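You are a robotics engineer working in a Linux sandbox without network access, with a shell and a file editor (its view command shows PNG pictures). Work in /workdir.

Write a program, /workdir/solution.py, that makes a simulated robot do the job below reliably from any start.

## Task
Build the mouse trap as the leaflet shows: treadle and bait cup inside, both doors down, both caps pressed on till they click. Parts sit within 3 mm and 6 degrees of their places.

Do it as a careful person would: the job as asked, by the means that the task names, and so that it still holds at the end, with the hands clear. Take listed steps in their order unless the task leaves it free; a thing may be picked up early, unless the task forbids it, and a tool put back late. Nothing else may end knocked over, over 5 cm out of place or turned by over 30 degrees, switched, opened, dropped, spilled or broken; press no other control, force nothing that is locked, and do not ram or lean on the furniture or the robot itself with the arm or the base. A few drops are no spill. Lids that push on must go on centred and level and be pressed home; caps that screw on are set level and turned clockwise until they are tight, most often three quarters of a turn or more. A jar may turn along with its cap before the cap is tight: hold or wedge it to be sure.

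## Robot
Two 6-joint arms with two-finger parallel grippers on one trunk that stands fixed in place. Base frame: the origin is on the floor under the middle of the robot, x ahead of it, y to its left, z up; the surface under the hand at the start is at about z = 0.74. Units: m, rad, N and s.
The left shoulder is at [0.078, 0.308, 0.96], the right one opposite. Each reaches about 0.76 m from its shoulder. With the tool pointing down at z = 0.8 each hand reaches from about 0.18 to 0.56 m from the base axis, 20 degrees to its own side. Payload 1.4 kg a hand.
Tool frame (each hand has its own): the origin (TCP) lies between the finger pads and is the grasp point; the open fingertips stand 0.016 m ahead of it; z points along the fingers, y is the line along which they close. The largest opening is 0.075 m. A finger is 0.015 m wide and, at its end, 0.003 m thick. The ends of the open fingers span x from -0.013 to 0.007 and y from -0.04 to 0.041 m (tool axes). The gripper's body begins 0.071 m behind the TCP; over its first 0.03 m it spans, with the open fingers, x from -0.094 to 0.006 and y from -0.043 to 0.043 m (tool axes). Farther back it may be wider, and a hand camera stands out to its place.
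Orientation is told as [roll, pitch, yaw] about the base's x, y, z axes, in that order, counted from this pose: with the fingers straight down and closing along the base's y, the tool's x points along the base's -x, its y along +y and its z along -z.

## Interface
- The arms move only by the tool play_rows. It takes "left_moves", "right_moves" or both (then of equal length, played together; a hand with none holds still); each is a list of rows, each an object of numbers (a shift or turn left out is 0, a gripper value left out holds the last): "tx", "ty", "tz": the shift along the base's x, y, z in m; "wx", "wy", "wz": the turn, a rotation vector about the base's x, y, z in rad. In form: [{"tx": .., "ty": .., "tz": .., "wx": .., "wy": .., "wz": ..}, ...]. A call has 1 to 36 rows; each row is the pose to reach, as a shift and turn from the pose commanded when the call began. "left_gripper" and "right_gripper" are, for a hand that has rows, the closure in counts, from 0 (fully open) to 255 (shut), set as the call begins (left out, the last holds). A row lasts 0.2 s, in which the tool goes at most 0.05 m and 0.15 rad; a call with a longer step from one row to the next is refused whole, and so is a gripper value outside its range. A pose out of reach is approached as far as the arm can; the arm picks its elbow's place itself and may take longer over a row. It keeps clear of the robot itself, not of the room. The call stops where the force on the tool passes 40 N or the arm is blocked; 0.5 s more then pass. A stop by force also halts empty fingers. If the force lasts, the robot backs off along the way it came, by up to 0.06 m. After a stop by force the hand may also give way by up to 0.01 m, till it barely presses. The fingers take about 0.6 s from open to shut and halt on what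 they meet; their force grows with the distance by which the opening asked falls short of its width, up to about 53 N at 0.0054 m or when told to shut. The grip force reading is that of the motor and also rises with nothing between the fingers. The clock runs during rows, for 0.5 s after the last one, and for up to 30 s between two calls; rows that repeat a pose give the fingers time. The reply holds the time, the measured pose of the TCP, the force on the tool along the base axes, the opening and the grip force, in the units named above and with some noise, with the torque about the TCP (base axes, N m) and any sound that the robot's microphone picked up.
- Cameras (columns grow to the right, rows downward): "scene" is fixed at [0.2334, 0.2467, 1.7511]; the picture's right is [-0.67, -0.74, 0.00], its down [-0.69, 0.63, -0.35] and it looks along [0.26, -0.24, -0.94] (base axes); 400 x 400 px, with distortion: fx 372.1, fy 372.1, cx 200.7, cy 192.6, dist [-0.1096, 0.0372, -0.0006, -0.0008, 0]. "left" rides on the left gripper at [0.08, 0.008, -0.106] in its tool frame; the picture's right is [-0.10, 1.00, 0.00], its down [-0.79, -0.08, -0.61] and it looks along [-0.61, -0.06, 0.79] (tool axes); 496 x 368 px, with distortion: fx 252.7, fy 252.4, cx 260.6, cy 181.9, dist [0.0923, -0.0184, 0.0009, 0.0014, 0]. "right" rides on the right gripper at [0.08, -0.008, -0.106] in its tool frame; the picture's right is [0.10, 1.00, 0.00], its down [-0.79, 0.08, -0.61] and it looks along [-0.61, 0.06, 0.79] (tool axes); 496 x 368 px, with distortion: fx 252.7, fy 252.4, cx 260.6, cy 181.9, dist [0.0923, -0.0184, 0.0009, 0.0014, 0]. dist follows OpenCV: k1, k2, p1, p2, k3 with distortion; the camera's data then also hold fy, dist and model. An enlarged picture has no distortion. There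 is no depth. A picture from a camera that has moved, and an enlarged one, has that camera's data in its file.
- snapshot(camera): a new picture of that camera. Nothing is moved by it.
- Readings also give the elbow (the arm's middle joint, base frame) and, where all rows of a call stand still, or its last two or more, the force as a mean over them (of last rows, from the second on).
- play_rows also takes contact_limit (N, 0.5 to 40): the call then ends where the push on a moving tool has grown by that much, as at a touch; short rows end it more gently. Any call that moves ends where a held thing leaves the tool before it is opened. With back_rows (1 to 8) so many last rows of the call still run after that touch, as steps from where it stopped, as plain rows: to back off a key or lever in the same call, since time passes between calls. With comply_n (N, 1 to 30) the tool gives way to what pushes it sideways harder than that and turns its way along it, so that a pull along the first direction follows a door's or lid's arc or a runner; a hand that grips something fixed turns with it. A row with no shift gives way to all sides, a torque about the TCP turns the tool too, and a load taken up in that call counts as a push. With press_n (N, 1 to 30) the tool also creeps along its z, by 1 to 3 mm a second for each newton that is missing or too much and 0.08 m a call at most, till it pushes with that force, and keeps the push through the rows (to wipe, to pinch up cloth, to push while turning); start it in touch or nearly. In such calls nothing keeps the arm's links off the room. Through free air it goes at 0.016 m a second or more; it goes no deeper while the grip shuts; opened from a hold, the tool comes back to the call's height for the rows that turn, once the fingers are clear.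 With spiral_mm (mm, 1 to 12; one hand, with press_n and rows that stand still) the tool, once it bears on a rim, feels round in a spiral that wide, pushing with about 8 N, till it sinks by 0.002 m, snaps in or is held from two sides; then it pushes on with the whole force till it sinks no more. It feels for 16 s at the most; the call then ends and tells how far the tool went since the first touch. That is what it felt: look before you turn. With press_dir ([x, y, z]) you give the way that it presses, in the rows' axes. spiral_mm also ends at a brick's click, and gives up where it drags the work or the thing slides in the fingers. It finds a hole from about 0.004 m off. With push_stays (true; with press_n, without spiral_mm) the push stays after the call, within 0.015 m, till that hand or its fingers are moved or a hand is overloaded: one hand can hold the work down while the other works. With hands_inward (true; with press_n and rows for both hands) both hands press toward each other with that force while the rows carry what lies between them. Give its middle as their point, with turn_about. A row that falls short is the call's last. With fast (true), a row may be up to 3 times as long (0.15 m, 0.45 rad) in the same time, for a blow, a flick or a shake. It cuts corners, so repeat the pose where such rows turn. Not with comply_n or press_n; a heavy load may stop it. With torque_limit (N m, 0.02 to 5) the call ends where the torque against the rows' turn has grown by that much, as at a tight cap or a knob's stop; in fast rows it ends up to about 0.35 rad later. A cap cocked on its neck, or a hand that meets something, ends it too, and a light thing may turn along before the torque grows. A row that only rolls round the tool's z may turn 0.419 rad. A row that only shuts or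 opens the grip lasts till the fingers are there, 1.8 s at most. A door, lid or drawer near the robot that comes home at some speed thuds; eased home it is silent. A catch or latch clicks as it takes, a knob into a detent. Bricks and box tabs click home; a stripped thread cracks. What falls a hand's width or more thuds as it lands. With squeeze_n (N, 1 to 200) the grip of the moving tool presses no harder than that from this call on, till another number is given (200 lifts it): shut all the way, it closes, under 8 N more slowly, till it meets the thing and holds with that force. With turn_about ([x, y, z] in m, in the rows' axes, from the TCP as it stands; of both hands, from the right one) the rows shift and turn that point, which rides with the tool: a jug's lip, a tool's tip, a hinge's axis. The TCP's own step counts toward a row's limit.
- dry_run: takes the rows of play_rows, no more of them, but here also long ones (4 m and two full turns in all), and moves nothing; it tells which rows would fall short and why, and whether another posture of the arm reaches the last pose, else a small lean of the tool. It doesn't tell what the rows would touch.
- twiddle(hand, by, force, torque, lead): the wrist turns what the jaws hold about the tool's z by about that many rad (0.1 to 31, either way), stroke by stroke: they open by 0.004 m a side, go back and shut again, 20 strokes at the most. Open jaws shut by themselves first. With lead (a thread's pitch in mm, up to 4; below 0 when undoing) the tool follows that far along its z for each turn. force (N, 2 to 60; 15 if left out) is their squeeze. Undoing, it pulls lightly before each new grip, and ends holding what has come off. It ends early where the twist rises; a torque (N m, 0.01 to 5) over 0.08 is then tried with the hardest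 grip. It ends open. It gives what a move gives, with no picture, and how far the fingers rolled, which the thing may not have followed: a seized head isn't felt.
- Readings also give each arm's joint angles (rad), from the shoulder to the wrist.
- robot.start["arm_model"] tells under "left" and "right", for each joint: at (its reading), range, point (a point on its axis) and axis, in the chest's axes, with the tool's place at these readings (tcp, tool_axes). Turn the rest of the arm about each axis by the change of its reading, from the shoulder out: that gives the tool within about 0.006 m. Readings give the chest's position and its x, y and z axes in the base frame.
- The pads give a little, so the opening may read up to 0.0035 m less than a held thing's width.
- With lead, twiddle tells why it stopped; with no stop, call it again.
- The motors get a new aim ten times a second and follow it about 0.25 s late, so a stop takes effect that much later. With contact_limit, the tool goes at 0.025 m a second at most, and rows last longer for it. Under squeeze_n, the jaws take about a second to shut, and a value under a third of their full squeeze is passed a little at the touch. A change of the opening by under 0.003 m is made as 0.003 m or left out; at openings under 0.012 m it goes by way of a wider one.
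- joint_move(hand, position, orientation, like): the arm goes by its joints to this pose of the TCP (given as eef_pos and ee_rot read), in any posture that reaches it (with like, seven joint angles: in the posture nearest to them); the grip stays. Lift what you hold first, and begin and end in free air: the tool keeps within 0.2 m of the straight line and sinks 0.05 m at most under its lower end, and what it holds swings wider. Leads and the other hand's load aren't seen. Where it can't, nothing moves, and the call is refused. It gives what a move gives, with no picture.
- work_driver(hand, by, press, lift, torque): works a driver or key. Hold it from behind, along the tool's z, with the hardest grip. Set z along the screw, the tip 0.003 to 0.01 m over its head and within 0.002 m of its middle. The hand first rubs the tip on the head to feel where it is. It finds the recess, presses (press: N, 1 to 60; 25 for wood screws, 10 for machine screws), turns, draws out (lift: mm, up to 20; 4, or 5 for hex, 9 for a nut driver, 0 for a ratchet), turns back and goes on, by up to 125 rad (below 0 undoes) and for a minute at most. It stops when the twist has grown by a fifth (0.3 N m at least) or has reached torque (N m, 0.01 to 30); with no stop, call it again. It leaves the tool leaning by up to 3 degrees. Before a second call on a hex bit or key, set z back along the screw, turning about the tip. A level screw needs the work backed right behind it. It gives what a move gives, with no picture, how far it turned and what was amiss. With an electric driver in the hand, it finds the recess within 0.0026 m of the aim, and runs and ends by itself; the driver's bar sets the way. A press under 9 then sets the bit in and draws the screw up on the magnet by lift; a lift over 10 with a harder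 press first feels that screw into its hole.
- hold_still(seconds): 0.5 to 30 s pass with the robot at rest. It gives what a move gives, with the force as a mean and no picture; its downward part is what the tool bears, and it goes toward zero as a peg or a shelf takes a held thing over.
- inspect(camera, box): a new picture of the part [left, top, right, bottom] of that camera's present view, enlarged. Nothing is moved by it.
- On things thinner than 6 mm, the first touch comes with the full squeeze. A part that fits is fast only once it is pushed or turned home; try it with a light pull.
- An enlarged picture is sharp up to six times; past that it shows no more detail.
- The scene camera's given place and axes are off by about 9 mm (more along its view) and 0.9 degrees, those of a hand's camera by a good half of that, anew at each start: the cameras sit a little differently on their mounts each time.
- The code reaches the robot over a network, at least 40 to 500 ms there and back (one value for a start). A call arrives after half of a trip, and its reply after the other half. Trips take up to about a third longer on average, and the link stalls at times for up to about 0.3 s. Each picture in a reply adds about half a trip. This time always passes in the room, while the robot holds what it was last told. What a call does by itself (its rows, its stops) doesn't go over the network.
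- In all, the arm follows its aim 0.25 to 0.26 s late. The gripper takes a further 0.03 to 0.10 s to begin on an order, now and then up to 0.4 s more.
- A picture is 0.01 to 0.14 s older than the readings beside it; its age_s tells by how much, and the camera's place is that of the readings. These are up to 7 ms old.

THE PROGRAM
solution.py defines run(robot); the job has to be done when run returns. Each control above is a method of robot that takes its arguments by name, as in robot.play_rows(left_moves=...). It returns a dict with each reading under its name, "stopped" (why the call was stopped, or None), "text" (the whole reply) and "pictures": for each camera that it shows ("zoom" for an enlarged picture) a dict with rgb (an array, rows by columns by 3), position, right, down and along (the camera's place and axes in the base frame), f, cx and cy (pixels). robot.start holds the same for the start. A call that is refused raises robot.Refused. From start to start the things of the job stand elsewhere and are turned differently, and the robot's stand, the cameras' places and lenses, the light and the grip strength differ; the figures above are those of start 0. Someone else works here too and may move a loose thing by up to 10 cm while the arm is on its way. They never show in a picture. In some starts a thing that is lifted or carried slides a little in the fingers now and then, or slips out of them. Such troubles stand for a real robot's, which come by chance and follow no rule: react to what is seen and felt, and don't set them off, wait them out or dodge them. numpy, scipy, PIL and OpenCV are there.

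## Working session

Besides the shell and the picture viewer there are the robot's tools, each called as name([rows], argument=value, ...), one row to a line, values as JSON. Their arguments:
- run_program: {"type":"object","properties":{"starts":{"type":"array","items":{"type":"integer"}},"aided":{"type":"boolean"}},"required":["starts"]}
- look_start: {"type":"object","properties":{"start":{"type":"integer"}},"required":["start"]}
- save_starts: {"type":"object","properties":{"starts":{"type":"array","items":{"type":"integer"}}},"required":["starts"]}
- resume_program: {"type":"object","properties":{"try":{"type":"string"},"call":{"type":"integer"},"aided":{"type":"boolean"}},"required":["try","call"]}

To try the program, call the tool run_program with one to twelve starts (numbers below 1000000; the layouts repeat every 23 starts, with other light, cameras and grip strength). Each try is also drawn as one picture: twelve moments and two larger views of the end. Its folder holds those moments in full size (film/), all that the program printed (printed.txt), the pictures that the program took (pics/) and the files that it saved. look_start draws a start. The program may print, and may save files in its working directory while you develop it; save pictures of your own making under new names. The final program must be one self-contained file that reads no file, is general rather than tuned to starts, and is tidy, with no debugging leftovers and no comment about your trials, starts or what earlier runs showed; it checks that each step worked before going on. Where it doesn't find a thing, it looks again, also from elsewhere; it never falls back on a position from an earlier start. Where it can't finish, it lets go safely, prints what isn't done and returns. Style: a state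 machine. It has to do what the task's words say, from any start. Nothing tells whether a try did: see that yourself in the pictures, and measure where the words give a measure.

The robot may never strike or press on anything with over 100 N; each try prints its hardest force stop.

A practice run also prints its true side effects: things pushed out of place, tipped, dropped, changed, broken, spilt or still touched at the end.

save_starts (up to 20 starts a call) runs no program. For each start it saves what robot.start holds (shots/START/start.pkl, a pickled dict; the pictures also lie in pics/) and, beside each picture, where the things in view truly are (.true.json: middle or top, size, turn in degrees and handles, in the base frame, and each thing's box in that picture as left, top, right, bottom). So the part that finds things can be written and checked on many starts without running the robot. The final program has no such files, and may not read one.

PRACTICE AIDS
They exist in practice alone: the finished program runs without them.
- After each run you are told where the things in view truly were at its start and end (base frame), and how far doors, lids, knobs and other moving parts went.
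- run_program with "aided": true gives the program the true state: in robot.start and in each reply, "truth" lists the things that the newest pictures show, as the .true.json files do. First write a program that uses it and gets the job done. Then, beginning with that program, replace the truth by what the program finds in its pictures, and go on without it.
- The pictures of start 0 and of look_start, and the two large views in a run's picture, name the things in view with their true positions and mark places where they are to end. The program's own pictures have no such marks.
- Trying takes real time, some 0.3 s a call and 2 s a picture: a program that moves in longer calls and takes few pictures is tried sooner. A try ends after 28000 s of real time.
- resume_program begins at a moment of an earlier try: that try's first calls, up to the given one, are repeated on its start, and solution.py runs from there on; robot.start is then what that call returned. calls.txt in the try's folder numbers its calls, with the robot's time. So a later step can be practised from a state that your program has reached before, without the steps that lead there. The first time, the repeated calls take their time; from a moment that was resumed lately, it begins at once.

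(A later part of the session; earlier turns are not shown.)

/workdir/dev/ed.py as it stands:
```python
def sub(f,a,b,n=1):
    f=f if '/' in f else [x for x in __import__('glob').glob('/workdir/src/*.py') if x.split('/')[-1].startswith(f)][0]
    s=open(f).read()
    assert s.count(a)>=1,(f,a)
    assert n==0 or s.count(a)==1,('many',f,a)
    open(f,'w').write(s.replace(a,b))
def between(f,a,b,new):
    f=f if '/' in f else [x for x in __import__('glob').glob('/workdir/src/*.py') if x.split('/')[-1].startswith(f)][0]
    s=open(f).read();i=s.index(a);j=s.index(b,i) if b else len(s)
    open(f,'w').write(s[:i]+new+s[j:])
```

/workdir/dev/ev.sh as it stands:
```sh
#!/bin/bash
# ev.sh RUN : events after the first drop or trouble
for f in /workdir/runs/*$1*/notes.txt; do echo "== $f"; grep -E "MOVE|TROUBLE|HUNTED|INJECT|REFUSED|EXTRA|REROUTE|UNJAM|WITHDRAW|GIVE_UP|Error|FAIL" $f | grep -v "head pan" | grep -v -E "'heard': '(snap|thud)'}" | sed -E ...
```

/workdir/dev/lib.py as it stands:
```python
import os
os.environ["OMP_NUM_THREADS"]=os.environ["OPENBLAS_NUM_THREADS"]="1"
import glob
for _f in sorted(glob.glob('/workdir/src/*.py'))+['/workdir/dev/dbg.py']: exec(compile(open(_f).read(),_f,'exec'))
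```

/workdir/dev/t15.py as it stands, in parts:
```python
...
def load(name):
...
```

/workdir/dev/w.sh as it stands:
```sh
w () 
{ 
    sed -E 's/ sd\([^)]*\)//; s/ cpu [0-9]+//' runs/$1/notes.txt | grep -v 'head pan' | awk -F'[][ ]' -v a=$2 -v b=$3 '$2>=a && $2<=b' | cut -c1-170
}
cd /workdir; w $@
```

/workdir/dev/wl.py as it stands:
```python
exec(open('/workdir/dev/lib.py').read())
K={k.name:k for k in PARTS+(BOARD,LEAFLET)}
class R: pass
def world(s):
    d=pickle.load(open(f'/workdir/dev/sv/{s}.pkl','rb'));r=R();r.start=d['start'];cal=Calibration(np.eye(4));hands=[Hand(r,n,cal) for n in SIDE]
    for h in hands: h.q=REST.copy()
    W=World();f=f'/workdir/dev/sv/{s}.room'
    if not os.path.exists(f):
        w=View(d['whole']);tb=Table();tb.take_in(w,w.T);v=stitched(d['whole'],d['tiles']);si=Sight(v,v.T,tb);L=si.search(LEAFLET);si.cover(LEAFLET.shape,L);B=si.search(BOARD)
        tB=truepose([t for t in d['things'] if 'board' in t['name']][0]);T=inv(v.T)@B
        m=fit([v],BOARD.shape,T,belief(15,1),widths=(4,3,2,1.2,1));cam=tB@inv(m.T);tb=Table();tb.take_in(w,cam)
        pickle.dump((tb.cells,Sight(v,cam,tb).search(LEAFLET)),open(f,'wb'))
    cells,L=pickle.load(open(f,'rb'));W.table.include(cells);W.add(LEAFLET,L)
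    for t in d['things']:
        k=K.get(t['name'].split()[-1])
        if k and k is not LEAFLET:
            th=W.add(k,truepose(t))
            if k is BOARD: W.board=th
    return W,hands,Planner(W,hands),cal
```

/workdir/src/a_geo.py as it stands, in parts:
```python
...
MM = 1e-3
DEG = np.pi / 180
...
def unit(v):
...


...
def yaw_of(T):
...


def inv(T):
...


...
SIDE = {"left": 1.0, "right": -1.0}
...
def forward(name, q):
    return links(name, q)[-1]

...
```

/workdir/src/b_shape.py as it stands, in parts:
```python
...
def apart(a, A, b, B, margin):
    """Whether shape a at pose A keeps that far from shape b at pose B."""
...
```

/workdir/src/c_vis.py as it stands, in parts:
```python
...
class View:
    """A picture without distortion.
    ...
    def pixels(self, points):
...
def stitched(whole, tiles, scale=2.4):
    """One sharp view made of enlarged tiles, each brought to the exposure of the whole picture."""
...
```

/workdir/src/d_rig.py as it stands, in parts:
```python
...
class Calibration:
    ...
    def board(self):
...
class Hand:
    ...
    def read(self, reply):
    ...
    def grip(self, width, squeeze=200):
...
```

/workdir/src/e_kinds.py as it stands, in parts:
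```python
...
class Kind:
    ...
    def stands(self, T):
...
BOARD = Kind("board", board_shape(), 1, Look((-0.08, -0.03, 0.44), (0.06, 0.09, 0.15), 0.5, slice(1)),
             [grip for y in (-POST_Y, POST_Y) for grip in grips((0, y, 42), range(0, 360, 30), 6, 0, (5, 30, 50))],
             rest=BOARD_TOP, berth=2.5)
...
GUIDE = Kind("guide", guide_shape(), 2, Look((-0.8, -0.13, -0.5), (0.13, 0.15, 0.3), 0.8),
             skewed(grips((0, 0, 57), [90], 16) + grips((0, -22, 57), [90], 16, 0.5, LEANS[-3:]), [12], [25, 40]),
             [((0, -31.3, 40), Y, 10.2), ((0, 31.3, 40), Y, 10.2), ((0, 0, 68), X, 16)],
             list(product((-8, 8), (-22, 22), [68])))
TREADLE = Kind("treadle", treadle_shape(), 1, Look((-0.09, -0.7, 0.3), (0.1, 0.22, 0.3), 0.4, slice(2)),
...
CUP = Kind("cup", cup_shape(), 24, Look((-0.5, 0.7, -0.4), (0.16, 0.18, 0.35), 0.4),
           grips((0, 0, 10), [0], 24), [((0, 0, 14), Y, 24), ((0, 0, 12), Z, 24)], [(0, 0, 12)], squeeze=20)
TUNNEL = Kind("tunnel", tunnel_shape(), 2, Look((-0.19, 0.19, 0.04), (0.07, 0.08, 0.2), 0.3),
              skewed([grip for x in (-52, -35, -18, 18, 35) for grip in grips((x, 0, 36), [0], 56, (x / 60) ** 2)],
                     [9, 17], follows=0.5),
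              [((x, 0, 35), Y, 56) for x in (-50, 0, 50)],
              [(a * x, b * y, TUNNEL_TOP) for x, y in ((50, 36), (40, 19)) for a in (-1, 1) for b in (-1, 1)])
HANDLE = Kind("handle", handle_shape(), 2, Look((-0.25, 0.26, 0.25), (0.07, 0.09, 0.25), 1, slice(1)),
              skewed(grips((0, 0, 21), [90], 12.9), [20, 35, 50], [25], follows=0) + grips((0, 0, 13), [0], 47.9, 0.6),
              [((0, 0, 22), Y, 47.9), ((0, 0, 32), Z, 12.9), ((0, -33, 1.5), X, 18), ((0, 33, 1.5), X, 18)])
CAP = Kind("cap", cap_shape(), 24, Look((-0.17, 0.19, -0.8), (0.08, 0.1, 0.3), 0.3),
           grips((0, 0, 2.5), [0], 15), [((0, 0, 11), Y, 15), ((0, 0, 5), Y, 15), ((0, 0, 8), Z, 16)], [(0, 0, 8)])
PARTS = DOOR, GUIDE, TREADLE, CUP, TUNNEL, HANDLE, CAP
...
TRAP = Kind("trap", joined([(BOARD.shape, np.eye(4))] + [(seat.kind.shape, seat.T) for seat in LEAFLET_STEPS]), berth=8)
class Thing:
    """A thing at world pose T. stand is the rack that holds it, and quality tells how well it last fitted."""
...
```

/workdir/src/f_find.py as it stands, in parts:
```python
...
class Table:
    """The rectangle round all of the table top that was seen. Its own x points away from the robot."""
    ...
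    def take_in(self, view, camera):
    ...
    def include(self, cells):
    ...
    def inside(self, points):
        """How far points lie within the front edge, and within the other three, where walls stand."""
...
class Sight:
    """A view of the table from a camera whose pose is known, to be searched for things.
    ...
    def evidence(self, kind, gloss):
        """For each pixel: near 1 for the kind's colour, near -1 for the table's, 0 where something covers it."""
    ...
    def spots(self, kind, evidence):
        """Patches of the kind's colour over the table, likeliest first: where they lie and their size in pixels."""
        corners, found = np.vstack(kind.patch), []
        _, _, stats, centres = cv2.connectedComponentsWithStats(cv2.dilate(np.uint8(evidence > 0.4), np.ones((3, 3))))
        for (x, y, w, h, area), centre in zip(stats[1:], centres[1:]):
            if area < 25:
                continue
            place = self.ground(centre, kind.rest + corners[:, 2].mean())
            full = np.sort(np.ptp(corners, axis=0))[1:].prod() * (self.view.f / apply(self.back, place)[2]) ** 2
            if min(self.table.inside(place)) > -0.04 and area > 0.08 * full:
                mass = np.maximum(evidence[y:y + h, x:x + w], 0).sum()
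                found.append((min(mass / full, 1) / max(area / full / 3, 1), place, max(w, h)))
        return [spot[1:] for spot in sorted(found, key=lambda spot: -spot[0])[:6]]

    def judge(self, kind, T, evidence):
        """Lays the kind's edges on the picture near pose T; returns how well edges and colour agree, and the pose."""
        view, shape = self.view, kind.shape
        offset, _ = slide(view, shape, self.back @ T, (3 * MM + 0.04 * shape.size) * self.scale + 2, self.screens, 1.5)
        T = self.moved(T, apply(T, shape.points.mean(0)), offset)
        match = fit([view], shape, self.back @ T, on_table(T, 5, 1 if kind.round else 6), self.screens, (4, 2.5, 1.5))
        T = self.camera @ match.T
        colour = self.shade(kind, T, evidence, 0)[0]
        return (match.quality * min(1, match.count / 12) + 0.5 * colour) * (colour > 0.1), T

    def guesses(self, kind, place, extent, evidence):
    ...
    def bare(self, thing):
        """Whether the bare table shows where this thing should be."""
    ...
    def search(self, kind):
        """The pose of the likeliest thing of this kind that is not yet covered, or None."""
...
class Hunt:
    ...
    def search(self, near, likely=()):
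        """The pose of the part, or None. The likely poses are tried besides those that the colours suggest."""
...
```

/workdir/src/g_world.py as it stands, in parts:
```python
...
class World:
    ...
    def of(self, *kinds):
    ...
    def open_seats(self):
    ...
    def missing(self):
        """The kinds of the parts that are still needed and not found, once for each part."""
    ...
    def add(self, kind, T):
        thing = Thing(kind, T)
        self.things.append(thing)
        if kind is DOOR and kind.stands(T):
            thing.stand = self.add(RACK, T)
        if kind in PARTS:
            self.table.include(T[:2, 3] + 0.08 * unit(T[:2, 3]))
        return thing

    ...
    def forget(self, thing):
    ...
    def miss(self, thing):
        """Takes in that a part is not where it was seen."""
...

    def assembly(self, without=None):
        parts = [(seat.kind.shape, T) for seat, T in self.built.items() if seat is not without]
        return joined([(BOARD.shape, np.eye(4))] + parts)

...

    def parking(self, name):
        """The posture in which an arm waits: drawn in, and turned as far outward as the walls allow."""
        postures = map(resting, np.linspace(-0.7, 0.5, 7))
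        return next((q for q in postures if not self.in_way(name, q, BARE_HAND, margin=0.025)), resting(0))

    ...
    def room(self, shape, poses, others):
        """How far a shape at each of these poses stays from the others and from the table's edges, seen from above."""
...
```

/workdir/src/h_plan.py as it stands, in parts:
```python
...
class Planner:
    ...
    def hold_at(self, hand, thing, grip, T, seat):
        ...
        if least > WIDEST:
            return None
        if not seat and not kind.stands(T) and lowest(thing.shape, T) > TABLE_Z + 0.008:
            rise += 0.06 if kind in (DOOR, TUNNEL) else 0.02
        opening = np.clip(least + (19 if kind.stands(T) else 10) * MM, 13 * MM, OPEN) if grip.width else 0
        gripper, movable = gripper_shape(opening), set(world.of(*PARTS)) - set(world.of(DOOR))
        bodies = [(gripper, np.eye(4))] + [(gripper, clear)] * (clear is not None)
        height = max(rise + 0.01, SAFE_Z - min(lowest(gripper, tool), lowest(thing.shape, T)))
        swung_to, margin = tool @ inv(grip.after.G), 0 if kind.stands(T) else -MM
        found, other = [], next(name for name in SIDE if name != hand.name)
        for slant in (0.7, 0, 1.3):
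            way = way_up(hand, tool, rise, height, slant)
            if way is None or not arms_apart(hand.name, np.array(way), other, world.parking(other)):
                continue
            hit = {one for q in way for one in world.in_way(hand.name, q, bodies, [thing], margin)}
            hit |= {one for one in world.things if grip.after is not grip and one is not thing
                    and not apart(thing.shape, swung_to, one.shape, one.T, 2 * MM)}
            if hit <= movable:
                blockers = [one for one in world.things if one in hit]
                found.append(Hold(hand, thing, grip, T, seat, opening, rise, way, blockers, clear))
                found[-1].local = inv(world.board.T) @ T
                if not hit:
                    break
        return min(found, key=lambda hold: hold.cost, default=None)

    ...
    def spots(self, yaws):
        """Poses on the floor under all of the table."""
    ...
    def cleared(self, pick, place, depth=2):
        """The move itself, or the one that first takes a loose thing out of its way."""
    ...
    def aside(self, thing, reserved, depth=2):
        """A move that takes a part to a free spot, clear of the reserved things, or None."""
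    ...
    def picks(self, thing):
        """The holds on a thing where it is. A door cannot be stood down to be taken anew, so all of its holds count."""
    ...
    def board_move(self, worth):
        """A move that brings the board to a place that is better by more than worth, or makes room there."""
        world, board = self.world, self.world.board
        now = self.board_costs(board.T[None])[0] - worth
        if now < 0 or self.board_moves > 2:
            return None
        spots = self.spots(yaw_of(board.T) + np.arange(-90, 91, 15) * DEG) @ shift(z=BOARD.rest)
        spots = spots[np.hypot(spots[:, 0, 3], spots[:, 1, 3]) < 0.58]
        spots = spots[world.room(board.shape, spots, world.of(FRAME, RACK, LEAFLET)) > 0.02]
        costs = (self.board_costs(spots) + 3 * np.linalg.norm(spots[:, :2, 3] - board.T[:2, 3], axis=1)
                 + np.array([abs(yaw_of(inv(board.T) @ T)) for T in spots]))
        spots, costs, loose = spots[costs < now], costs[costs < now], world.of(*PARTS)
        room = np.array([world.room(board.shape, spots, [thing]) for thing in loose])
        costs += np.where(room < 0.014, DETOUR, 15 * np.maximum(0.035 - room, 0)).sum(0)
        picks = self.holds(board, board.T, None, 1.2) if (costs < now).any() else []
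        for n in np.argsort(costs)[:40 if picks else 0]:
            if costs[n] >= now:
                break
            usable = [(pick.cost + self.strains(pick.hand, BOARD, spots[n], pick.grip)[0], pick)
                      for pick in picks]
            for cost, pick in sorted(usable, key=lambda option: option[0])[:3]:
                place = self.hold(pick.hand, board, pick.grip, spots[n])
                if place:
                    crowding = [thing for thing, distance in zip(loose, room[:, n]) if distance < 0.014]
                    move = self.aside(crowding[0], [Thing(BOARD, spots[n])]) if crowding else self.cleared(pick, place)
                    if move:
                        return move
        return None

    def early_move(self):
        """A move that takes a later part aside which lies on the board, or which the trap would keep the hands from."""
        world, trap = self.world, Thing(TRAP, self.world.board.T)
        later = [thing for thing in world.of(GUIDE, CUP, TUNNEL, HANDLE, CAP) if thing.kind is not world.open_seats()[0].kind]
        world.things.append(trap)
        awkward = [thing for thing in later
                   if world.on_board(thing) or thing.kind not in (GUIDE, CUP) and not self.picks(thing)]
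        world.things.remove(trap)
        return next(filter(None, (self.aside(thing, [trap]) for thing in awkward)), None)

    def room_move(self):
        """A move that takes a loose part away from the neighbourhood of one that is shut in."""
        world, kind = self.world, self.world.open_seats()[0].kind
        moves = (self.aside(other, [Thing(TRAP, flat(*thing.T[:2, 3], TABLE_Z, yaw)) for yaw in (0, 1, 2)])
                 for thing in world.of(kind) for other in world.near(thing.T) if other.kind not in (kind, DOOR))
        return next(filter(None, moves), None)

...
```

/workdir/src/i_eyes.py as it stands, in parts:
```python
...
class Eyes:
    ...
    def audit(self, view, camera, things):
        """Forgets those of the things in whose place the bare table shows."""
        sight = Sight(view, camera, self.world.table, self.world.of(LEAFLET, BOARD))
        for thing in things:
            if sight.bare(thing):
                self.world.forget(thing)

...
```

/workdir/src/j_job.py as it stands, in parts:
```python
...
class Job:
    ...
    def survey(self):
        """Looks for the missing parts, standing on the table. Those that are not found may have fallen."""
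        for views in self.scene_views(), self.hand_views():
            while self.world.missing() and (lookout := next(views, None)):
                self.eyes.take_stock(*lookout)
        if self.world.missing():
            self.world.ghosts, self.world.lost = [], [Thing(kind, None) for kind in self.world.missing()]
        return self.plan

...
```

View /workdir/dev/o.png

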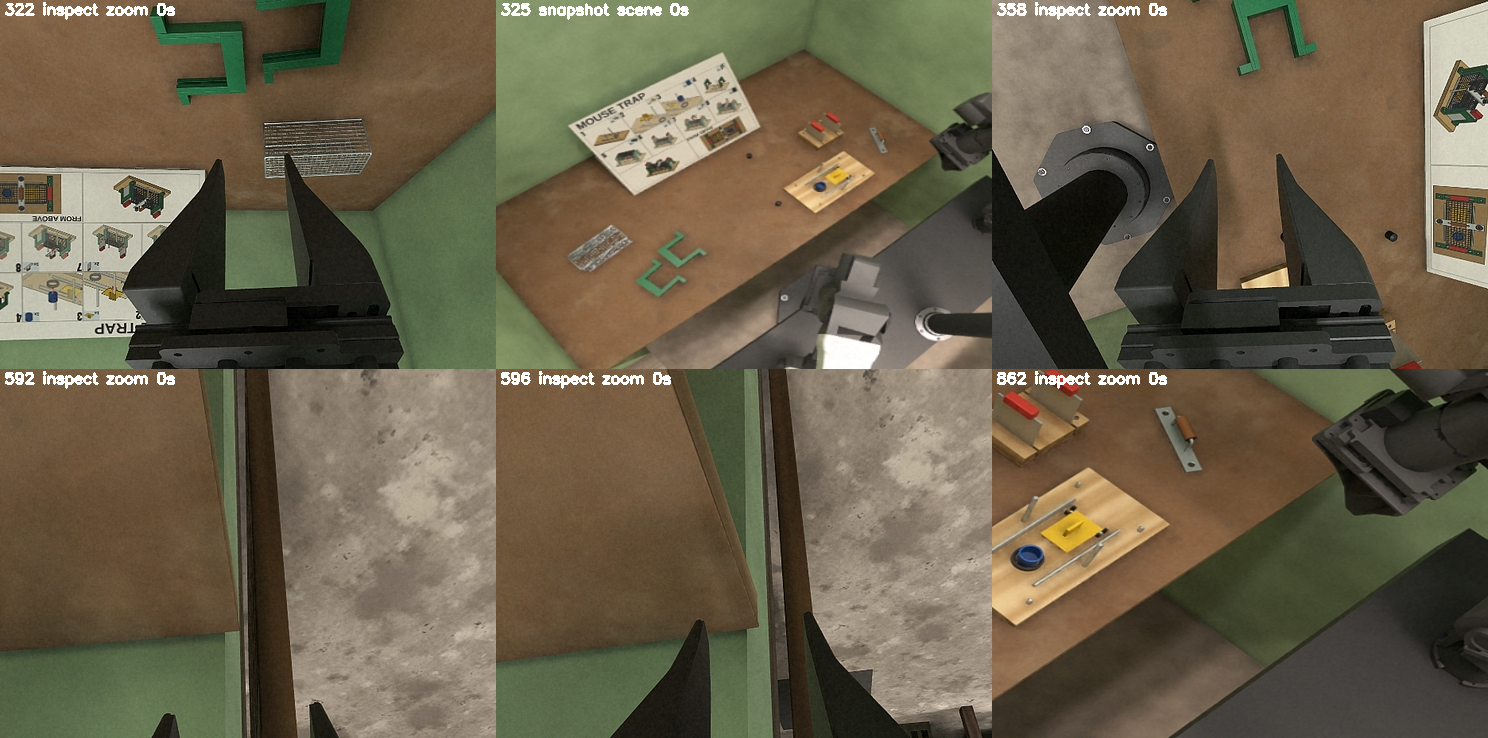

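```bash
cd /workdir/dev; cat > t27.py <<'E'
exec(open('/workdir/dev/wl.py').read())
for s in range(23):
    d=pickle.load(open(f'/workdir/dev/sv/{s}.pkl','rb'));cells,L=pickle.load(open(f'/workdir/dev/sv/{s}.room','rb'));tb=Table();tb.include(cells)
    w=View(d['whole']);t2=Table();t2.take_in(w,w.T)
    P=np.array([t['centre'] for t in d['things'] if K.get(t['name'].split()[-1]) in PARTS+(BOARD,)])
    print(s,'cal',[round(float(v.min()),3) for v in tb.inside(P)],'raw',[round(float(v.min()),3) for v in t2.inside(P)],'leaf',np.round(t2.inside(L[:3,3]),3),(tb.high-tb.low).round(2),round(yaw_of(tb.T)/DEG))
E
python t27.py; cat t22.py
```

```text
0 cal [0.085, 0.202] raw [0.075, 0.187] leaf [0.426 0.184] [0.6  1.18] 0
1 cal [0.079, 0.233] raw [0.069, 0.241] leaf [0.486 0.119] [0.6  1.18] 0
2 cal [0.025, 0.192] raw [0.005, 0.212] leaf [0.476 0.139] [0.6  1.18] 0
3 cal [0.078, 0.233] raw [0.088, 0.213] leaf [0.515 0.08 ] [0.6  1.18] 0
4 cal [0.06, 0.128] raw [0.069, 0.114] leaf [0.456 0.129] [0.59 1.18] 1
5 cal [0.077, 0.156] raw [0.087, 0.161] leaf [0.511 0.094] [0.59 1.11] 0
6 cal [0.117, 0.233] raw [0.105, 0.234] leaf [0.475 0.135] [0.6  1.12] 0
7 cal [0.102, 0.232] raw [0.098, 0.228] leaf [0.494 0.097] [0.6  1.18] -45
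8 cal [0.055, 0.166] raw [0.07, 0.151] leaf [0.478 0.117] [0.59 1.14] 0
9 cal [0.042, 0.21] raw [0.053, 0.23] leaf [0.511 0.098] [0.59 1.18] 0
10 cal [0.075, 0.221] raw [0.076, 0.203] leaf [0.496 0.103] [0.6  1.12] -45
11 cal [0.045, 0.233] raw [0.063, 0.197] leaf [0.505 0.089] [0.6  1.18] 0
12 cal [0.09, 0.161] raw [0.095, 0.181] leaf [0.504 0.116] [0.59 1.18] 0
13 cal [0.108, 0.221] raw [0.118, 0.201] leaf [0.511 0.079] [0.6  1.18] 0
14 cal [0.075, 0.188] raw [0.08, 0.173] leaf [0.506 0.089] [0.6  1.15] 0
15 cal [0.034, 0.141] raw [0.032, 0.137] leaf [0.497 0.102] [0.6  1.12] 0
16 cal [0.044, 0.229] raw [0.059, 0.198] leaf [0.51 0.08] [0.6  1.18] 0
17 cal [0.054, 0.177] raw [0.049, 0.193] leaf [0.458 0.149] [0.6  1.18] 0
18 cal [0.11, 0.235] raw [0.12, 0.253] leaf [0.507 0.105] [0.61 1.18] -45
19 cal [0.064, 0.177] raw [0.025, 0.186] leaf [0.442 0.167] [0.6  1.18] 0
20 cal [0.077, 0.124] raw [0.072, 0.119] leaf [0.501 0.099] [0.6  1.19] 0
21 cal [0.099, 0.233] raw [0.084, 0.243] leaf [0.482 0.133] [0.6  1.18] 0
22 cal [0.077, 0.111] raw [0.077, 0.126] leaf [0.5  0.09] [0.6  1.18] 0
# replay a saved hunt: t22.py RUN N
exec(open('/workdir/dev/wl.py').read())
d=pickle.load(open(glob.glob(f'/workdir/runs/*{sys.argv[1]}*/hunts/{sys.argv[2]}.pkl')[0],'rb'))
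KK={**K,'door rack':RACK};kind=K[d['kind']];tb=Table();tb.include(d['table'])
things=[Thing(KK[n],T) for n,T in d['things']];board=[t for t in things if t.kind is BOARD][0]
board.shape=joined([(BOARD.shape,np.eye(4))]+[(K[n].shape,T) for n,T in d['built']])
sights=[]
for g in d['sights']:
    rgb=cv2.imdecode(np.frombuffer(g['png'],np.uint8),1)
    v=View(dict(rgb=rgb,f=g['f'],cx=g['centre'][0],cy=g['centre'][1],position=g['camera'][:3,3],right=g['camera'][:3,0],down=g['camera'][:3,1],along=g['camera'][:3,2]))
    v.blind=cv2.imdecode(np.frombuffer(g['blind'],np.uint8),0)
    sights.append(Sight(v,g['camera'],tb,[t for t in things if t.kind is not BOARD and t.kind is not RACK],[board]))
H=Hunt(kind,sights,[t for t in things if t.kind is not RACK]);t0=time.time()
print('near',d['near'].round(3),[s.round(3) for s in islice(H.spots(d['near']),6)])
js=[];oj=H.judged
H.judged=lambda T:(js.append(oj(T)),js[-1])[1]
T=H.search(d['near'],d['likely']);js.sort(key=lambda j:-j[0])
print(None if T is None else (T[:3,3].round(3),T[2,:3].round(2)),[(round(j[0]),round(j[1],2),j[2][:3,3].round(3)) for j in js[:3]],time.time()-t0)
```

```bash
cd /workdir/dev; cat > e1.py <<'E'
from ed import *
sub('f','''        _, _, stats, centres = cv2.connectedComponentsWithStats(cv2.dilate(np.uint8(evidence > 0.4), np.ones((3, 3))))
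        for (x, y, w, h, area), centre in zip(stats[1:], centres[1:]):
            if area < 25:
                continue
''','''        _, labels, stats, centres = cv2.connectedComponentsWithStats(cv2.dilate(np.uint8(evidence > 0.4), np.ones((3, 3))))
        for label, ((x, y, w, h, area), centre) in enumerate(zip(stats, centres)):
            if area < 25 or not label:
                continue
''')
sub('f','''                mass = np.maximum(evidence[y:y + h, x:x + w], 0).sum()
                found.append((min(mass / full, 1) / max(area / full / 3, 1), place, max(w, h)))
''','''                box = np.s_[max(y - 6, 0):y + h + 6, max(x - 6, 0):x + w + 6]
                inner, outer = (cv2.dilate(np.uint8(labels[box] == label), np.ones((size, size))) for size in (5, 13))
                mass, ringed = np.maximum(evidence[box], 0)[inner > 0].sum(), np.mean(evidence[box][outer > inner] < -0.6)
                found.append((min(mass / full, 1) / max(area / full / 3, 1) * (0.1 + ringed ** 2), place, max(w, h)))
''')
sub('f','''        """Patches of the kind's colour over the table, likeliest first: where they lie and their size in pixels."""''',
'''        """Patches of the kind's colour, first those of its size with the table all round: where they lie, and their extent."""''')
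sub('f','''        return (match.quality * min(1, match.count / 12) + 0.5 * colour) * (colour > 0.1), T
''','''        front, walls = self.table.inside(T[:3, 3])
        return (match.quality * min(1, match.count / 12) + 0.5 * colour) * (colour > 0.1 and front > 0 and walls > 0.035), T
''')
sub('g','''        if kind in PARTS:
            self.table.include(T[:2, 3] + 0.08 * unit(T[:2, 3]))
''','')
E
PYTHONPATH=. python e1.py; cat > t28.py <<'E'
exec(open('/workdir/dev/wl.py').read())
def records(run):
    f=open(glob.glob(f'/workdir/runs/*{run}')[0]+'/log.pks','rb')
    while True:
        try: name,k,r=pickle.load(f)
        except EOFError: return
        yield name,k,r
def dec(p): p=dict(p);p['rgb']=cv2.imdecode(np.frombuffer(p['rgb'],np.uint8),1);return p
recs=list(records(sys.argv[1]));tb=Table();q={}
for n,(name,k,r) in enumerate(recs):
    if isinstance(r,dict) and 'left_joint angles' in r: q={s:joint_pose(r,s) for s in SIDE} if 'joint_pose' in globals() else {}
    if name=='snapshot' and k['camera']=='scene':
        whole=dec(r['pictures']['scene']);w=View(whole);tb.take_in(w,w.T)
        if n>int(sys.argv[2]) and n<int(sys.argv[3]):
            v=stitched(whole,[dec(x[2]['pictures']['zoom']) for x in recs[n+1:n+10]]);si=Sight(v,v.T,tb)
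            ev=si.evidence(GUIDE,0.4);T=si.search(GUIDE)
            print(n,[p[:2].round(2).tolist() for p,_ in si.spots(GUIDE,ev)],None if T is None else (T[:2,3].round(3),np.round(tb.inside(T[:3,3]),3)),np.round(tb.inside(np.array([0.2911,0.5306,0])),3))
E
python t28.py 034_start67 300 900
```

```text
325 [[0.44, 0.36], [0.48, 0.27], [0.52, 0.65], [0.93, 0.37], [0.29, -0.32], [0.69, -0.52]] None [-0.025  0.114]
336 [[0.44, 0.36], [0.48, 0.27], [0.52, 0.65], [0.93, 0.37], [0.29, -0.32], [0.69, -0.52]] None [-0.024  0.114]
346 [[0.44, 0.36], [0.48, 0.27], [0.52, 0.65], [0.93, 0.37], [0.29, -0.32], [0.69, -0.52]] None [-0.024  0.114]
376 [[0.44, 0.36], [0.48, 0.27], [0.52, 0.65], [0.93, 0.37], [0.29, -0.32], [0.69, -0.52]] None [-0.024  0.114]
536 [[0.44, 0.36], [0.48, 0.27], [0.52, 0.65], [0.93, 0.37], [0.29, -0.32], [0.69, -0.52]] None [-0.024  0.114]
546 [[0.44, 0.36], [0.48, 0.27], [0.52, 0.65], [0.93, 0.37], [0.29, -0.32], [0.69, -0.52]] None [-0.024  0.114]
557 [[0.44, 0.36], [0.48, 0.27], [0.52, 0.65], [0.93, 0.37], [0.29, -0.32], [0.69, -0.52]] None [-0.024  0.114]
568 [[0.44, 0.36], [0.48, 0.27], [0.52, 0.65], [0.93, 0.37], [0.29, -0.32], [0.69, -0.52]] None [-0.024  0.114]
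578 [[0.44, 0.36], [0.48, 0.27], [0.52, 0.65], [0.93, 0.37], [0.29, -0.32], [0.69, -0.52]] None [-0.024  0.114]
603 [[0.44, 0.36], [0.48, 0.27], [0.52, 0.65], [0.93, 0.37], [0.29, -0.33], [0.69, -0.52]] None [-0.024  0.114]
614 [[0.44, 0.36], [0.48, 0.27], [0.52, 0.65], [0.93, 0.37], [0.29, -0.31], [0.69, -0.52]] None [-0.024  0.114]
624 [[0.44, 0.36], [0.48, 0.27], [0.52, 0.65], [0.93, 0.37], [0.29, -0.32], [0.69, -0.52]] None [-0.024  0.114]
654 [[0.44, 0.36], [0.48, 0.27], [0.52, 0.65], [0.93, 0.37], [0.29, -0.32], [0.69, -0.52]] None [-0.024  0.114]
814 [[0.44, 0.36], [0.48, 0.27], [0.52, 0.65], [0.93, 0.37], [0.29, -0.31], [0.69, -0.52]] None [-0.024  0.114]
824 [[0.44, 0.36], [0.48, 0.27], [0.52, 0.65], [0.93, 0.37], [0.29, -0.31], [0.69, -0.52]] None [-0.024  0.114]
835 [[0.44, 0.36], [0.48, 0.27], [0.52, 0.65], [0.93, 0.37], [0.29, -0.32], [0.69, -0.52]] None [-0.024  0.114]
846 [[0.44, 0.36], [0.48, 0.27], [0.52, 0.65], [0.93, 0.37], [0.29, -0.32], [0.69, -0.52]] None [-0.024  0.114]
856 [[0.44, 0.36], [0.48, 0.27], [0.52, 0.65], [0.93, 0.37], [0.29, -0.31], [0.69, -0.52]] None [-0.024  0.114]
877 [[0.44, 0.36], [0.48, 0.27], [0.52, 0.65], [0.93, 0.37], [0.29, -0.32], [0.69, -0.52]] None [-0.024  0.114]
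```

```bash
cd /workdir/dev; cat > e1.py <<'E'
from ed import *
sub('f','front > 0 and walls > 0.035','front > -0.005 and walls > 0.035')
sub('i','''            if sight.bare(thing):
                self.world.forget(thing)''','''            if sight.bare(thing):
                self.world.miss(thing)''')
sub('g','''    def assembly(self, without=None):''','''    def presume_fallen(self):
        """Takes the missing parts for fallen ones, each near the place where one like it was last missed."""
        self.ghosts = []
        for kind in self.missing():
            last = [thing for thing in self.missed if thing.kind is kind][-1:]
            self.missed = [thing for thing in self.missed if thing not in last]
            self.lost += last or [Thing(kind, None)]

    def assembly(self, without=None):''')
sub('j','''        if self.world.missing():
            self.world.ghosts, self.world.lost = [], [Thing(kind, None) for kind in self.world.missing()]
        return self.plan''','''        self.world.presume_fallen()
        return self.plan''')
sub('g','''    def parking(self, name):''','''    def grazed(self, thing, T, poses):
        """The things that a load comes too near to when it goes from pose T through these poses."""
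        for other in self.things:
            berth = other.kind.berth + 3 * MM
            if other not in (thing, thing.stand) and not all(apart(thing.shape, P, other.shape, other.T, berth) for P in poses):
                if (apart(thing.shape, T, other.shape, other.T, berth)
                        or not all(apart(thing.shape, P, other.shape, other.T, -MM) for P in poses)):
                    yield other

    def parking(self, name):''')
sub('h','''            hit |= {one for one in world.things if grip.after is not grip and one is not thing
                    and not apart(thing.shape, swung_to, one.shape, one.T, 2 * MM)}
''','''            if grip.width:
                hit.update(world.grazed(thing, T, forward(hand.name, np.array(way[:1] + way[-4:])) @ inv(grip.after.G)))
''')
sub('h','''        swung_to, margin = tool @ inv(grip.after.G), 0 if kind.stands(T) else -MM
        found, other = [], next(name for name in SIDE if name != hand.name)
''','''        found, margin, other = [], 0 if kind.stands(T) else -MM, next(name for name in SIDE if name != hand.name)
''')
between('h','''                    crowding = [thing for thing, distance''','''                    if move:''','''                    crowding = [thing for thing, distance in zip(loose, room[:, n]) if distance < 0.014] or self.shut_in(spots[n])
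                    move = self.aside(crowding[0], [Thing(TRAP, spots[n])]) if crowding else self.cleared(pick, place)
''')
between('h','''    def early_move(self):''','''    def room_move(self):''','''    def shut_in(self, T):
        """The parts of the last steps that the hands can take now, but could not with the trap standing at pose T."""
        world, trap = self.world, Thing(TRAP, T)
        world.things.append(trap)
        things = [thing for thing in world.of(TUNNEL, HANDLE, CAP) if not self.picks(thing)]
        world.things.remove(trap)
        return [thing for thing in things if self.picks(thing)]

    def early_move(self):
        """A move that takes a later part aside which lies on the board, or which the trap would keep the hands from."""
        world = self.world
        awkward = [*filter(world.on_board, world.of(GUIDE, CUP, TUNNEL, HANDLE, CAP)), *self.shut_in(world.board.T)]
        moves = (self.aside(thing, [Thing(TRAP, world.board.T)]) for thing in awkward if thing.kind is not world.open_seats()[0].kind)
        return next(filter(None, moves), None)

''')
E
cat ed.py; PYTHONPATH=. python e1.py; grep -n "def apart" -A32 ../src/b_shape.py; sed -n '/def board_move/,/def room_move/p' ../src/h_plan.py | tail -32; ./ev.sh 034_start102 1
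```

```text
def sub(f,a,b,n=1):
    f=f if '/' in f else [x for x in __import__('glob').glob('/workdir/src/*.py') if x.split('/')[-1].startswith(f)][0]
    s=open(f).read()
    assert s.count(a)>=1,(f,a)
    assert n==0 or s.count(a)==1,('many',f,a)
    open(f,'w').write(s.replace(a,b))
def between(f,a,b,new):
    f=f if '/' in f else [x for x in __import__('glob').glob('/workdir/src/*.py') if x.split('/')[-1].startswith(f)][0]
    s=open(f).read();i=s.index(a);j=s.index(b,i) if b else len(s)
    open(f,'w').write(s[:i]+new+s[j:])
150:def apart(a, A, b, B, margin):
151-    """Whether shape a at pose A keeps that far from shape b at pose B."""
152-    T = inv(B) @ A
153-    if np.linalg.norm(apply(T, a.middle) - b.middle) > (a.size + b.size) / 2 + margin:
154-        return True
155-    for one, other, at in ((a, b, T), (b, a, inv(T))):
156-        P = apply(at, one.skin)
157-        P = P[((P > other.low - margin) & (P < other.high + margin)).all(1)]
158-        if len(P) and other.distance(P).min() < margin:
159-            return False
160-    return True
161-
162-
163-BOARD_TOP = 14.0
164-POST_Y, POST_TOP, GUIDE_X, FORK_X, RING_X = 43.0, 73.8, 78.8, -45.0, 38.0
165-AXLE_X, GUIDE_TOP, TUNNEL_TOP, MESH, PLATE_TOP = -22.0, 78.0, 60.0, 6.35, 3.4
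166-
167-
168-def board_shape():
169-    """Origin in the middle of the top face, x towards the ring."""
170-    s = Shape(3.0)
171-    s.box((-110.4, 110.4), (-58.3, 58.3), (-BOARD_TOP, 0), 2.2, 0.7)
172-    for b in (-1, 1):
173-        s.cue = GREY
174-        s.lathe((0, b * POST_Y, 0), Z, [(2.95, 0), (2.95, POST_TOP - 0.8), (2, POST_TOP)])
175-        s.block([(x, b * y, z) for x in (-60, 60)
176-                 for y, z in [(28.65, 0), (32.6, 0), (32.6, 9.1), (30.5, 9.1), (28.65, 4.8)]], weight=0.6)
177-        for a in (-1, 1):
178-            s.cue = GREY
179-            s.lathe((a * GUIDE_X, b * 44, 0), Z, [(2.8, 0), (2.8, 10.4), (1.6, 11.2)])
180-            s.cue = BLACK
181-            s.block([(FORK_X + a * x, b * y, z) for y in (19.85, 24.3)
182-                     for x, z in [(2.55, 0), (6.45, 0), (6.45, 9.1), (4.55, 9.1), (2.55, 4.95)]])
        costs += np.where(room < 0.014, DETOUR, 15 * np.maximum(0.035 - room, 0)).sum(0)
        picks = self.holds(board, board.T, None, 1.2) if (costs < now).any() else []
        for n in np.argsort(costs)[:40 if picks else 0]:
            if costs[n] >= now:
                break
            usable = [(pick.cost + self.strains(pick.hand, BOARD, spots[n], pick.grip)[0], pick)
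                      for pick in picks]
            for cost, pick in sorted(usable, key=lambda option: option[0])[:3]:
                place = self.hold(pick.hand, board, pick.grip, spots[n])
                if place:
                    crowding = [thing for thing, distance in zip(loose, room[:, n]) if distance < 0.014] or self.shut_in(spots[n])
                    move = self.aside(crowding[0], [Thing(TRAP, spots[n])]) if crowding else self.cleared(pick, place)
                    if move:
                        return move
        return None

    def shut_in(self, T):
        """The parts of the last steps that the hands can take now, but could not with the trap standing at pose T."""
        world, trap = self.world, Thing(TRAP, T)
        world.things.append(trap)
        things = [thing for thing in world.of(TUNNEL, HANDLE, CAP) if not self.picks(thing)]
        world.things.remove(trap)
        return [thing for thing in things if self.picks(thing)]

    def early_move(self):
        """A move that takes a later part aside which lies on the board, or which the trap would keep the hands from."""
        world = self.world
        awkward = [*filter(world.on_board, world.of(GUIDE, CUP, TUNNEL, HANDLE, CAP)), *self.shut_in(world.board.T)]
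        moves = (self.aside(thing, [Thing(TRAP, world.board.T)]) for thing in awkward if thing.kind is not world.open_seats()[0].kind)
        return next(filter(None, moves), None)

    def room_move(self):
== /workdir/runs/034_start102/notes.txt
[111] MOVE board right 5 w6 0.0 0.0 [ 0.4181 -0.1801] -> [ 0.325 -0.225]
[142] MOVE treadle right 0 w4 0.0 0.0 [ 0.2903 -0.0843] -> seat
[183] MOVE cup right 24 w24 0.2 0.2 [ 0.4864 -0.0078] -> seat
[224] MOVE guide left 36 w16 0.9 1.1 [0.5314 0.0735] -> seat
[268] MOVE guide left 46 w16 2.1 1.6 [0.6483 0.0768] -> seat
[321] MOVE tunnel right 36 w56 0.7 0.7 [ 0.5987 -0.069 ] -> [ 0.475 -0.025]
[354] MOVE tunnel right 12 w56 0.4 0.4 [ 0.4792 -0.0214] -> seat
[413] MOVE door right 0 w39 0.1 0.2 [ 0.2499 -0.3961] -> seat
[472] MOVE door right 0 w39 0.1 0.4 [ 0.2089 -0.4369] -> seat
[533] MOVE handle right 15 w13 0.4 0.4 [ 0.4225 -0.3608] -> seat
[575] MOVE cap right 0 w15 0.0 0.1 [ 0.2494 -0.1383] -> seat
[770] GIVE_UP
```

```bash
cd /workdir/dev; cat > e1.py <<'E'
from ed import *
sub('h','''            if grip.width:
                hit.update(world.grazed(thing, T, forward(hand.name, np.array(way[:1] + way[-4:])) @ inv(grip.after.G)))
''','''            if grip.width:
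                tools = forward(hand.name, np.array(way[:1] * (grip.after is not grip) + way[-4:]))
                hit.update(world.grazed(thing, T, tools @ inv(grip.after.G)))
''')
sub('e','''list(product((-8, 8), (-22, 22), [68])))''','''list(product((-8, 8), (-22, 22), [68])), berth=6)''')
E
PYTHONPATH=. python e1.py; (python t12.py none 0 21 10 12 > a.txt 2>&1 &); python - <<'E'
import pickle,glob,numpy as np
for s in (10,):
    d=pickle.load(open(f'/workdir/dev/sv/{s}.pkl','rb'))
    print([(t['name'],np.round(t['centre'][:2],3).tolist(),round(t['yaw'])) for t in d['things']])
E
ls /workdir/runs/034_start102; cat /workdir/runs/034_start102/printed.txt | tail -20 | cut -c1-300
```

```text
[('trap board', [0.422, -0.182], 20), ('trap treadle', [0.295, -0.086], 25), ('bait cup', [0.491, -0.011], -111), ('mesh tunnel', [0.603, -0.071], -6), ('carrying handle', [0.426, -0.362], 139), ('door guide', [0.653, 0.074], -149), ('drop door', [0.254, -0.397], -135), ('door guide', [0.536, 0.071], -117), ('drop door', [0.214, -0.436], -135), ('push cap', [0.175, -0.27], -105), ('push cap', [0.254, -0.14], -11), ('mouse trap leaflet', [0.632, -0.344], -135)]
calls.txt
film
film.png
log.pks
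notes.txt
ov
pics
printed.txt
solution.py
There is no way to fetch the cap.
There is no way to fetch the cap.
There is no way to fetch the cap.
There is no way to fetch the cap.
There is no way to fetch the cap.
Not built in: cap
calls 774 cpu 267
```

```bash
cd /workdir/dev; ./w.sh 034_start81 430 560 | cut -c1-150 | grep -v "^\S* \S* *held\|settle" | head -90
```

```text
[442 668s]  descend 10.7 (-0.05 -2.82 10.67 | 0.32 -1.20 -0.22) lags [0.1, -0.2, -0.2, -0.7, 0.1, -0.1, 3.3, 6.2] F [0.9, 2.5, 11.3]
[444 668s]  board #129 q0.69 n1173 d(2.56 -1.67 -2.18 | 0.00 0.38 -0.21) 
[444 668s]   off (0.90 1.29 8.63 | -1.09 -1.07 0.57) side 2.36 up 8.63 F [0.9, 2.5, 11.3]
[450 675s]  descend 10.3 (1.70 -0.58 10.33 | 0.14 -1.86 -0.37) lags [3.3, 6.2, 1.6, -1.2, 0.7, 1.6, 4.2, 6.5] F [-1.2, 1.5, 8.9]
[452 675s]  board #131 q0.68 n1188 d(2.11 -1.54 -2.92 | -0.16 0.41 -0.24) 
[452 675s]   off (2.63 0.56 10.60 | -0.40 -2.78 0.10) side 2.84 up 10.58 F [-1.2, 1.5, 8.9]
[457 683s]  descend 13.6 (2.18 -1.81 13.61 | 0.03 -1.93 0.13) lags [1.6, 4.2, 6.5, 2.3, -0.9, 1.2, 2.7, 5.5] F [1.6, 0.0, 6.9]
[459 683s]  board #133 q0.54 n1103 d(-1.05 -0.09 -1.25 | 0.06 0.40 0.05) 
[459 683s]   off (5.07 1.21 8.73 | 0.10 -1.90 0.21) side 5.42 up 8.70 F [1.6, 0.0, 6.9]
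[461 687s] UNJAM
[463 692s] LINE_UP
[466 694s]  board #135 q0.74 n1291 d(-0.93 0.52 -0.80 | -0.14 -0.00 -0.11) 
[466 694s]   off (0.08 1.07 79.05 | 0.36 1.83 -0.09) side 1.36 up 79.05 F [-1.1, 0.3, 0.7]
[466 694s] INSERT
[470 699s]  descend 75.9 (-0.37 -4.81 75.91 | -0.17 -1.36 0.25) lags [-2.1, -0.6, -2.8, -0.4, -2.6, -0.9, 3.4, 5.7] F [0.6, -1.7, 7.1]
[472 699s]  board #137 q0.70 n1384 d(-0.40 0.52 -1.22 | -0.46 1.29 -0.06) 
[472 699s]   off (1.12 -0.43 74.34 | 1.04 1.33 0.00) side 2.86 up 74.30 F [0.6, -1.7, 7.1]
[472 699s] UNJAM
[474 703s] LINE_UP
[477 705s]  board #139 q0.74 n1404 d(-0.15 0.05 -1.46 | -0.20 0.11 0.29) 
[477 705s]   off (-3.80 -1.16 81.07 | -0.14 0.28 0.24) side 3.96 up 81.08 F [-0.9, 0.9, 0.0]
[480 708s]  board #141 q0.74 n1382 d(0.19 -1.19 -0.41 | -0.15 0.04 -0.06) 
[480 708s]   off (0.89 -0.48 81.24 | 0.50 -0.04 -0.24) side 1.21 up 81.24 F [1.7, -0.7, 0.5]
[480 708s] INSERT
[499 728s]  descend 10.2 (1.37 -1.69 10.21 | -0.04 -0.81 0.52) lags [-0.7, -1.6, -1.5, -0.9, -0.2, -0.1, 1.6, 5.8] F [-1.2, 0.5, 7.2]
[501 728s]  board #143 q0.65 n1478 d(0.48 -1.63 -2.28 | -0.00 0.26 0.22) 
[501 728s]   off (3.57 2.33 9.34 | -0.03 -1.38 -0.36) side 4.70 up 9.32 F [-1.2, 0.5, 7.2]
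[506 737s]  descend 12.3 (2.46 -3.12 12.33 | 0.05 -1.53 0.94) lags [-0.1, 1.6, 5.8, 1.3, -1.6, -0.5, 1.9, 4.5] F [1.0, -0.7, 5.2]
[508 737s]  board #145 q0.56 n1503 d(-0.60 -0.51 -1.36 | -0.30 0.71 -0.59) 
[508 737s]   off (2.75 0.45 8.51 | 0.43 -1.99 0.13) side 2.98 up 8.48 F [1.0, -0.7, 5.2]
[514 744s]  descend 10.2 (0.58 -3.44 10.23 | -0.43 -2.13 -0.09) lags [1.9, 4.5, 1.4, -2.3, 0.4, 1.0, 3.4, 6.6] F [0.1, 0.8, 7.9]
[516 744s]  board #147 q0.58 n1472 d(0.43 -1.24 -1.81 | -0.38 0.41 0.06) 
[516 744s]   off (2.73 1.74 8.70 | 0.17 -1.72 -0.55) side 3.93 up 8.67 F [0.1, 0.8, 7.9]
[518 748s] UNJAM
[520 752s] LINE_UP
[523 754s]  board #149 q0.73 n1393 d(-1.09 -1.22 -1.68 | -0.15 0.28 0.30) 
[523 754s]   off (-1.01 1.57 80.22 | 0.48 0.67 0.02) side 1.92 up 80.22 F [-1.4, 0.6, 0.0]
[523 754s] REROUTE
[524 754s] CARRY
[526 758s]  board #151 q0.74 n648 d(-1.60 0.37 -0.70 | -0.04 0.07 0.13) 
[530 761s]  board #154 q0.76 n1306 d(-1.13 -0.39 -1.44 | -0.09 0.09 -0.02) 
[530 761s]   off (1.68 -1.28 99.22 | 0.22 -0.20 0.12) side 2.28 up 99.21 F [0.3, -0.5, 0.4]
[530 761s] LINE_UP
[533 764s]  board #156 q0.75 n1378 d(-0.00 0.35 0.05 | 0.11 0.05 -0.00) 
[533 764s]   off (0.15 -0.21 79.35 | -0.07 -0.01 -0.38) side 0.90 up 79.35 F [1.3, -0.3, -0.4]
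[536 766s]  board #158 q0.74 n1370 d(-0.35 -0.49 -0.84 | -0.10 0.07 -0.05) 
[536 766s]   off (0.64 0.15 82.33 | 0.06 -0.17 -0.11) side 0.89 up 82.33 F [-1.8, 1.2, 0.1]
[536 766s] INSERT
[539 770s]  descend 81.7 (-0.72 -3.51 81.66 | 0.14 -1.37 0.50) lags [-1.0, -0.2, 1.2, -0.8, -0.1, -1.2, 1.0, 5.8] F [-0.3, -0.8, 5.7]
[541 770s]  board #160 q0.70 n1381 d(0.69 -0.63 -0.46 | -0.48 1.35 -0.56) 
[541 770s]   off (1.93 -0.58 79.02 | 0.69 -2.58 0.07) side 3.82 up 78.96 F [-0.3, -0.8, 5.7]
[541 770s] UNJAM
[543 773s] LINE_UP
[546 775s]  board #162 q0.75 n1379 d(-0.03 -0.69 -1.12 | -0.13 0.10 -0.10) 
[546 775s]   off (-1.29 -0.71 81.95 | 0.08 -0.09 0.23) side 1.51 up 81.95 F [-0.9, 0.1, -1.1]
[549 778s]  board #164 q0.75 n1395 d(-1.02 -1.06 -2.20 | -0.19 0.18 -0.09) 
[549 778s]   off (-1.86 0.39 82.30 | -0.02 -0.07 0.05) side 1.80 up 82.30 F [-1.1, 0.0, 0.4]
[552 781s]  board #166 q0.73 n1419 d(-1.03 0.03 -1.04 | -0.11 0.15 -0.06) 
[552 781s]   off (-0.58 -1.25 80.68 | -0.01 0.21 0.22) side 1.46 up 80.68 F [-2.9, 0.7, -0.2]
[552 781s] INSERT
[555 785s]  descend 80.6 (-1.31 -4.15 80.59 | -0.09 -1.01 0.11) lags [2.5, -0.7, -0.8, -0.4, 0.3, 0.5, 1.2, 5.2] F [-0.8, 0.1, 4.0]
[557 785s]  board #168 q0.70 n1338 d(0.83 -1.44 -2.31 | -0.60 1.47 -0.22) 
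[557 785s]   off (1.39 0.06 79.35 | 0.85 -2.32 0.14) side 3.66 up 79.29 F [-0.8, 0.1, 4.0]
[557 785s] UNJAM
[559 788s] LINE_UP
```

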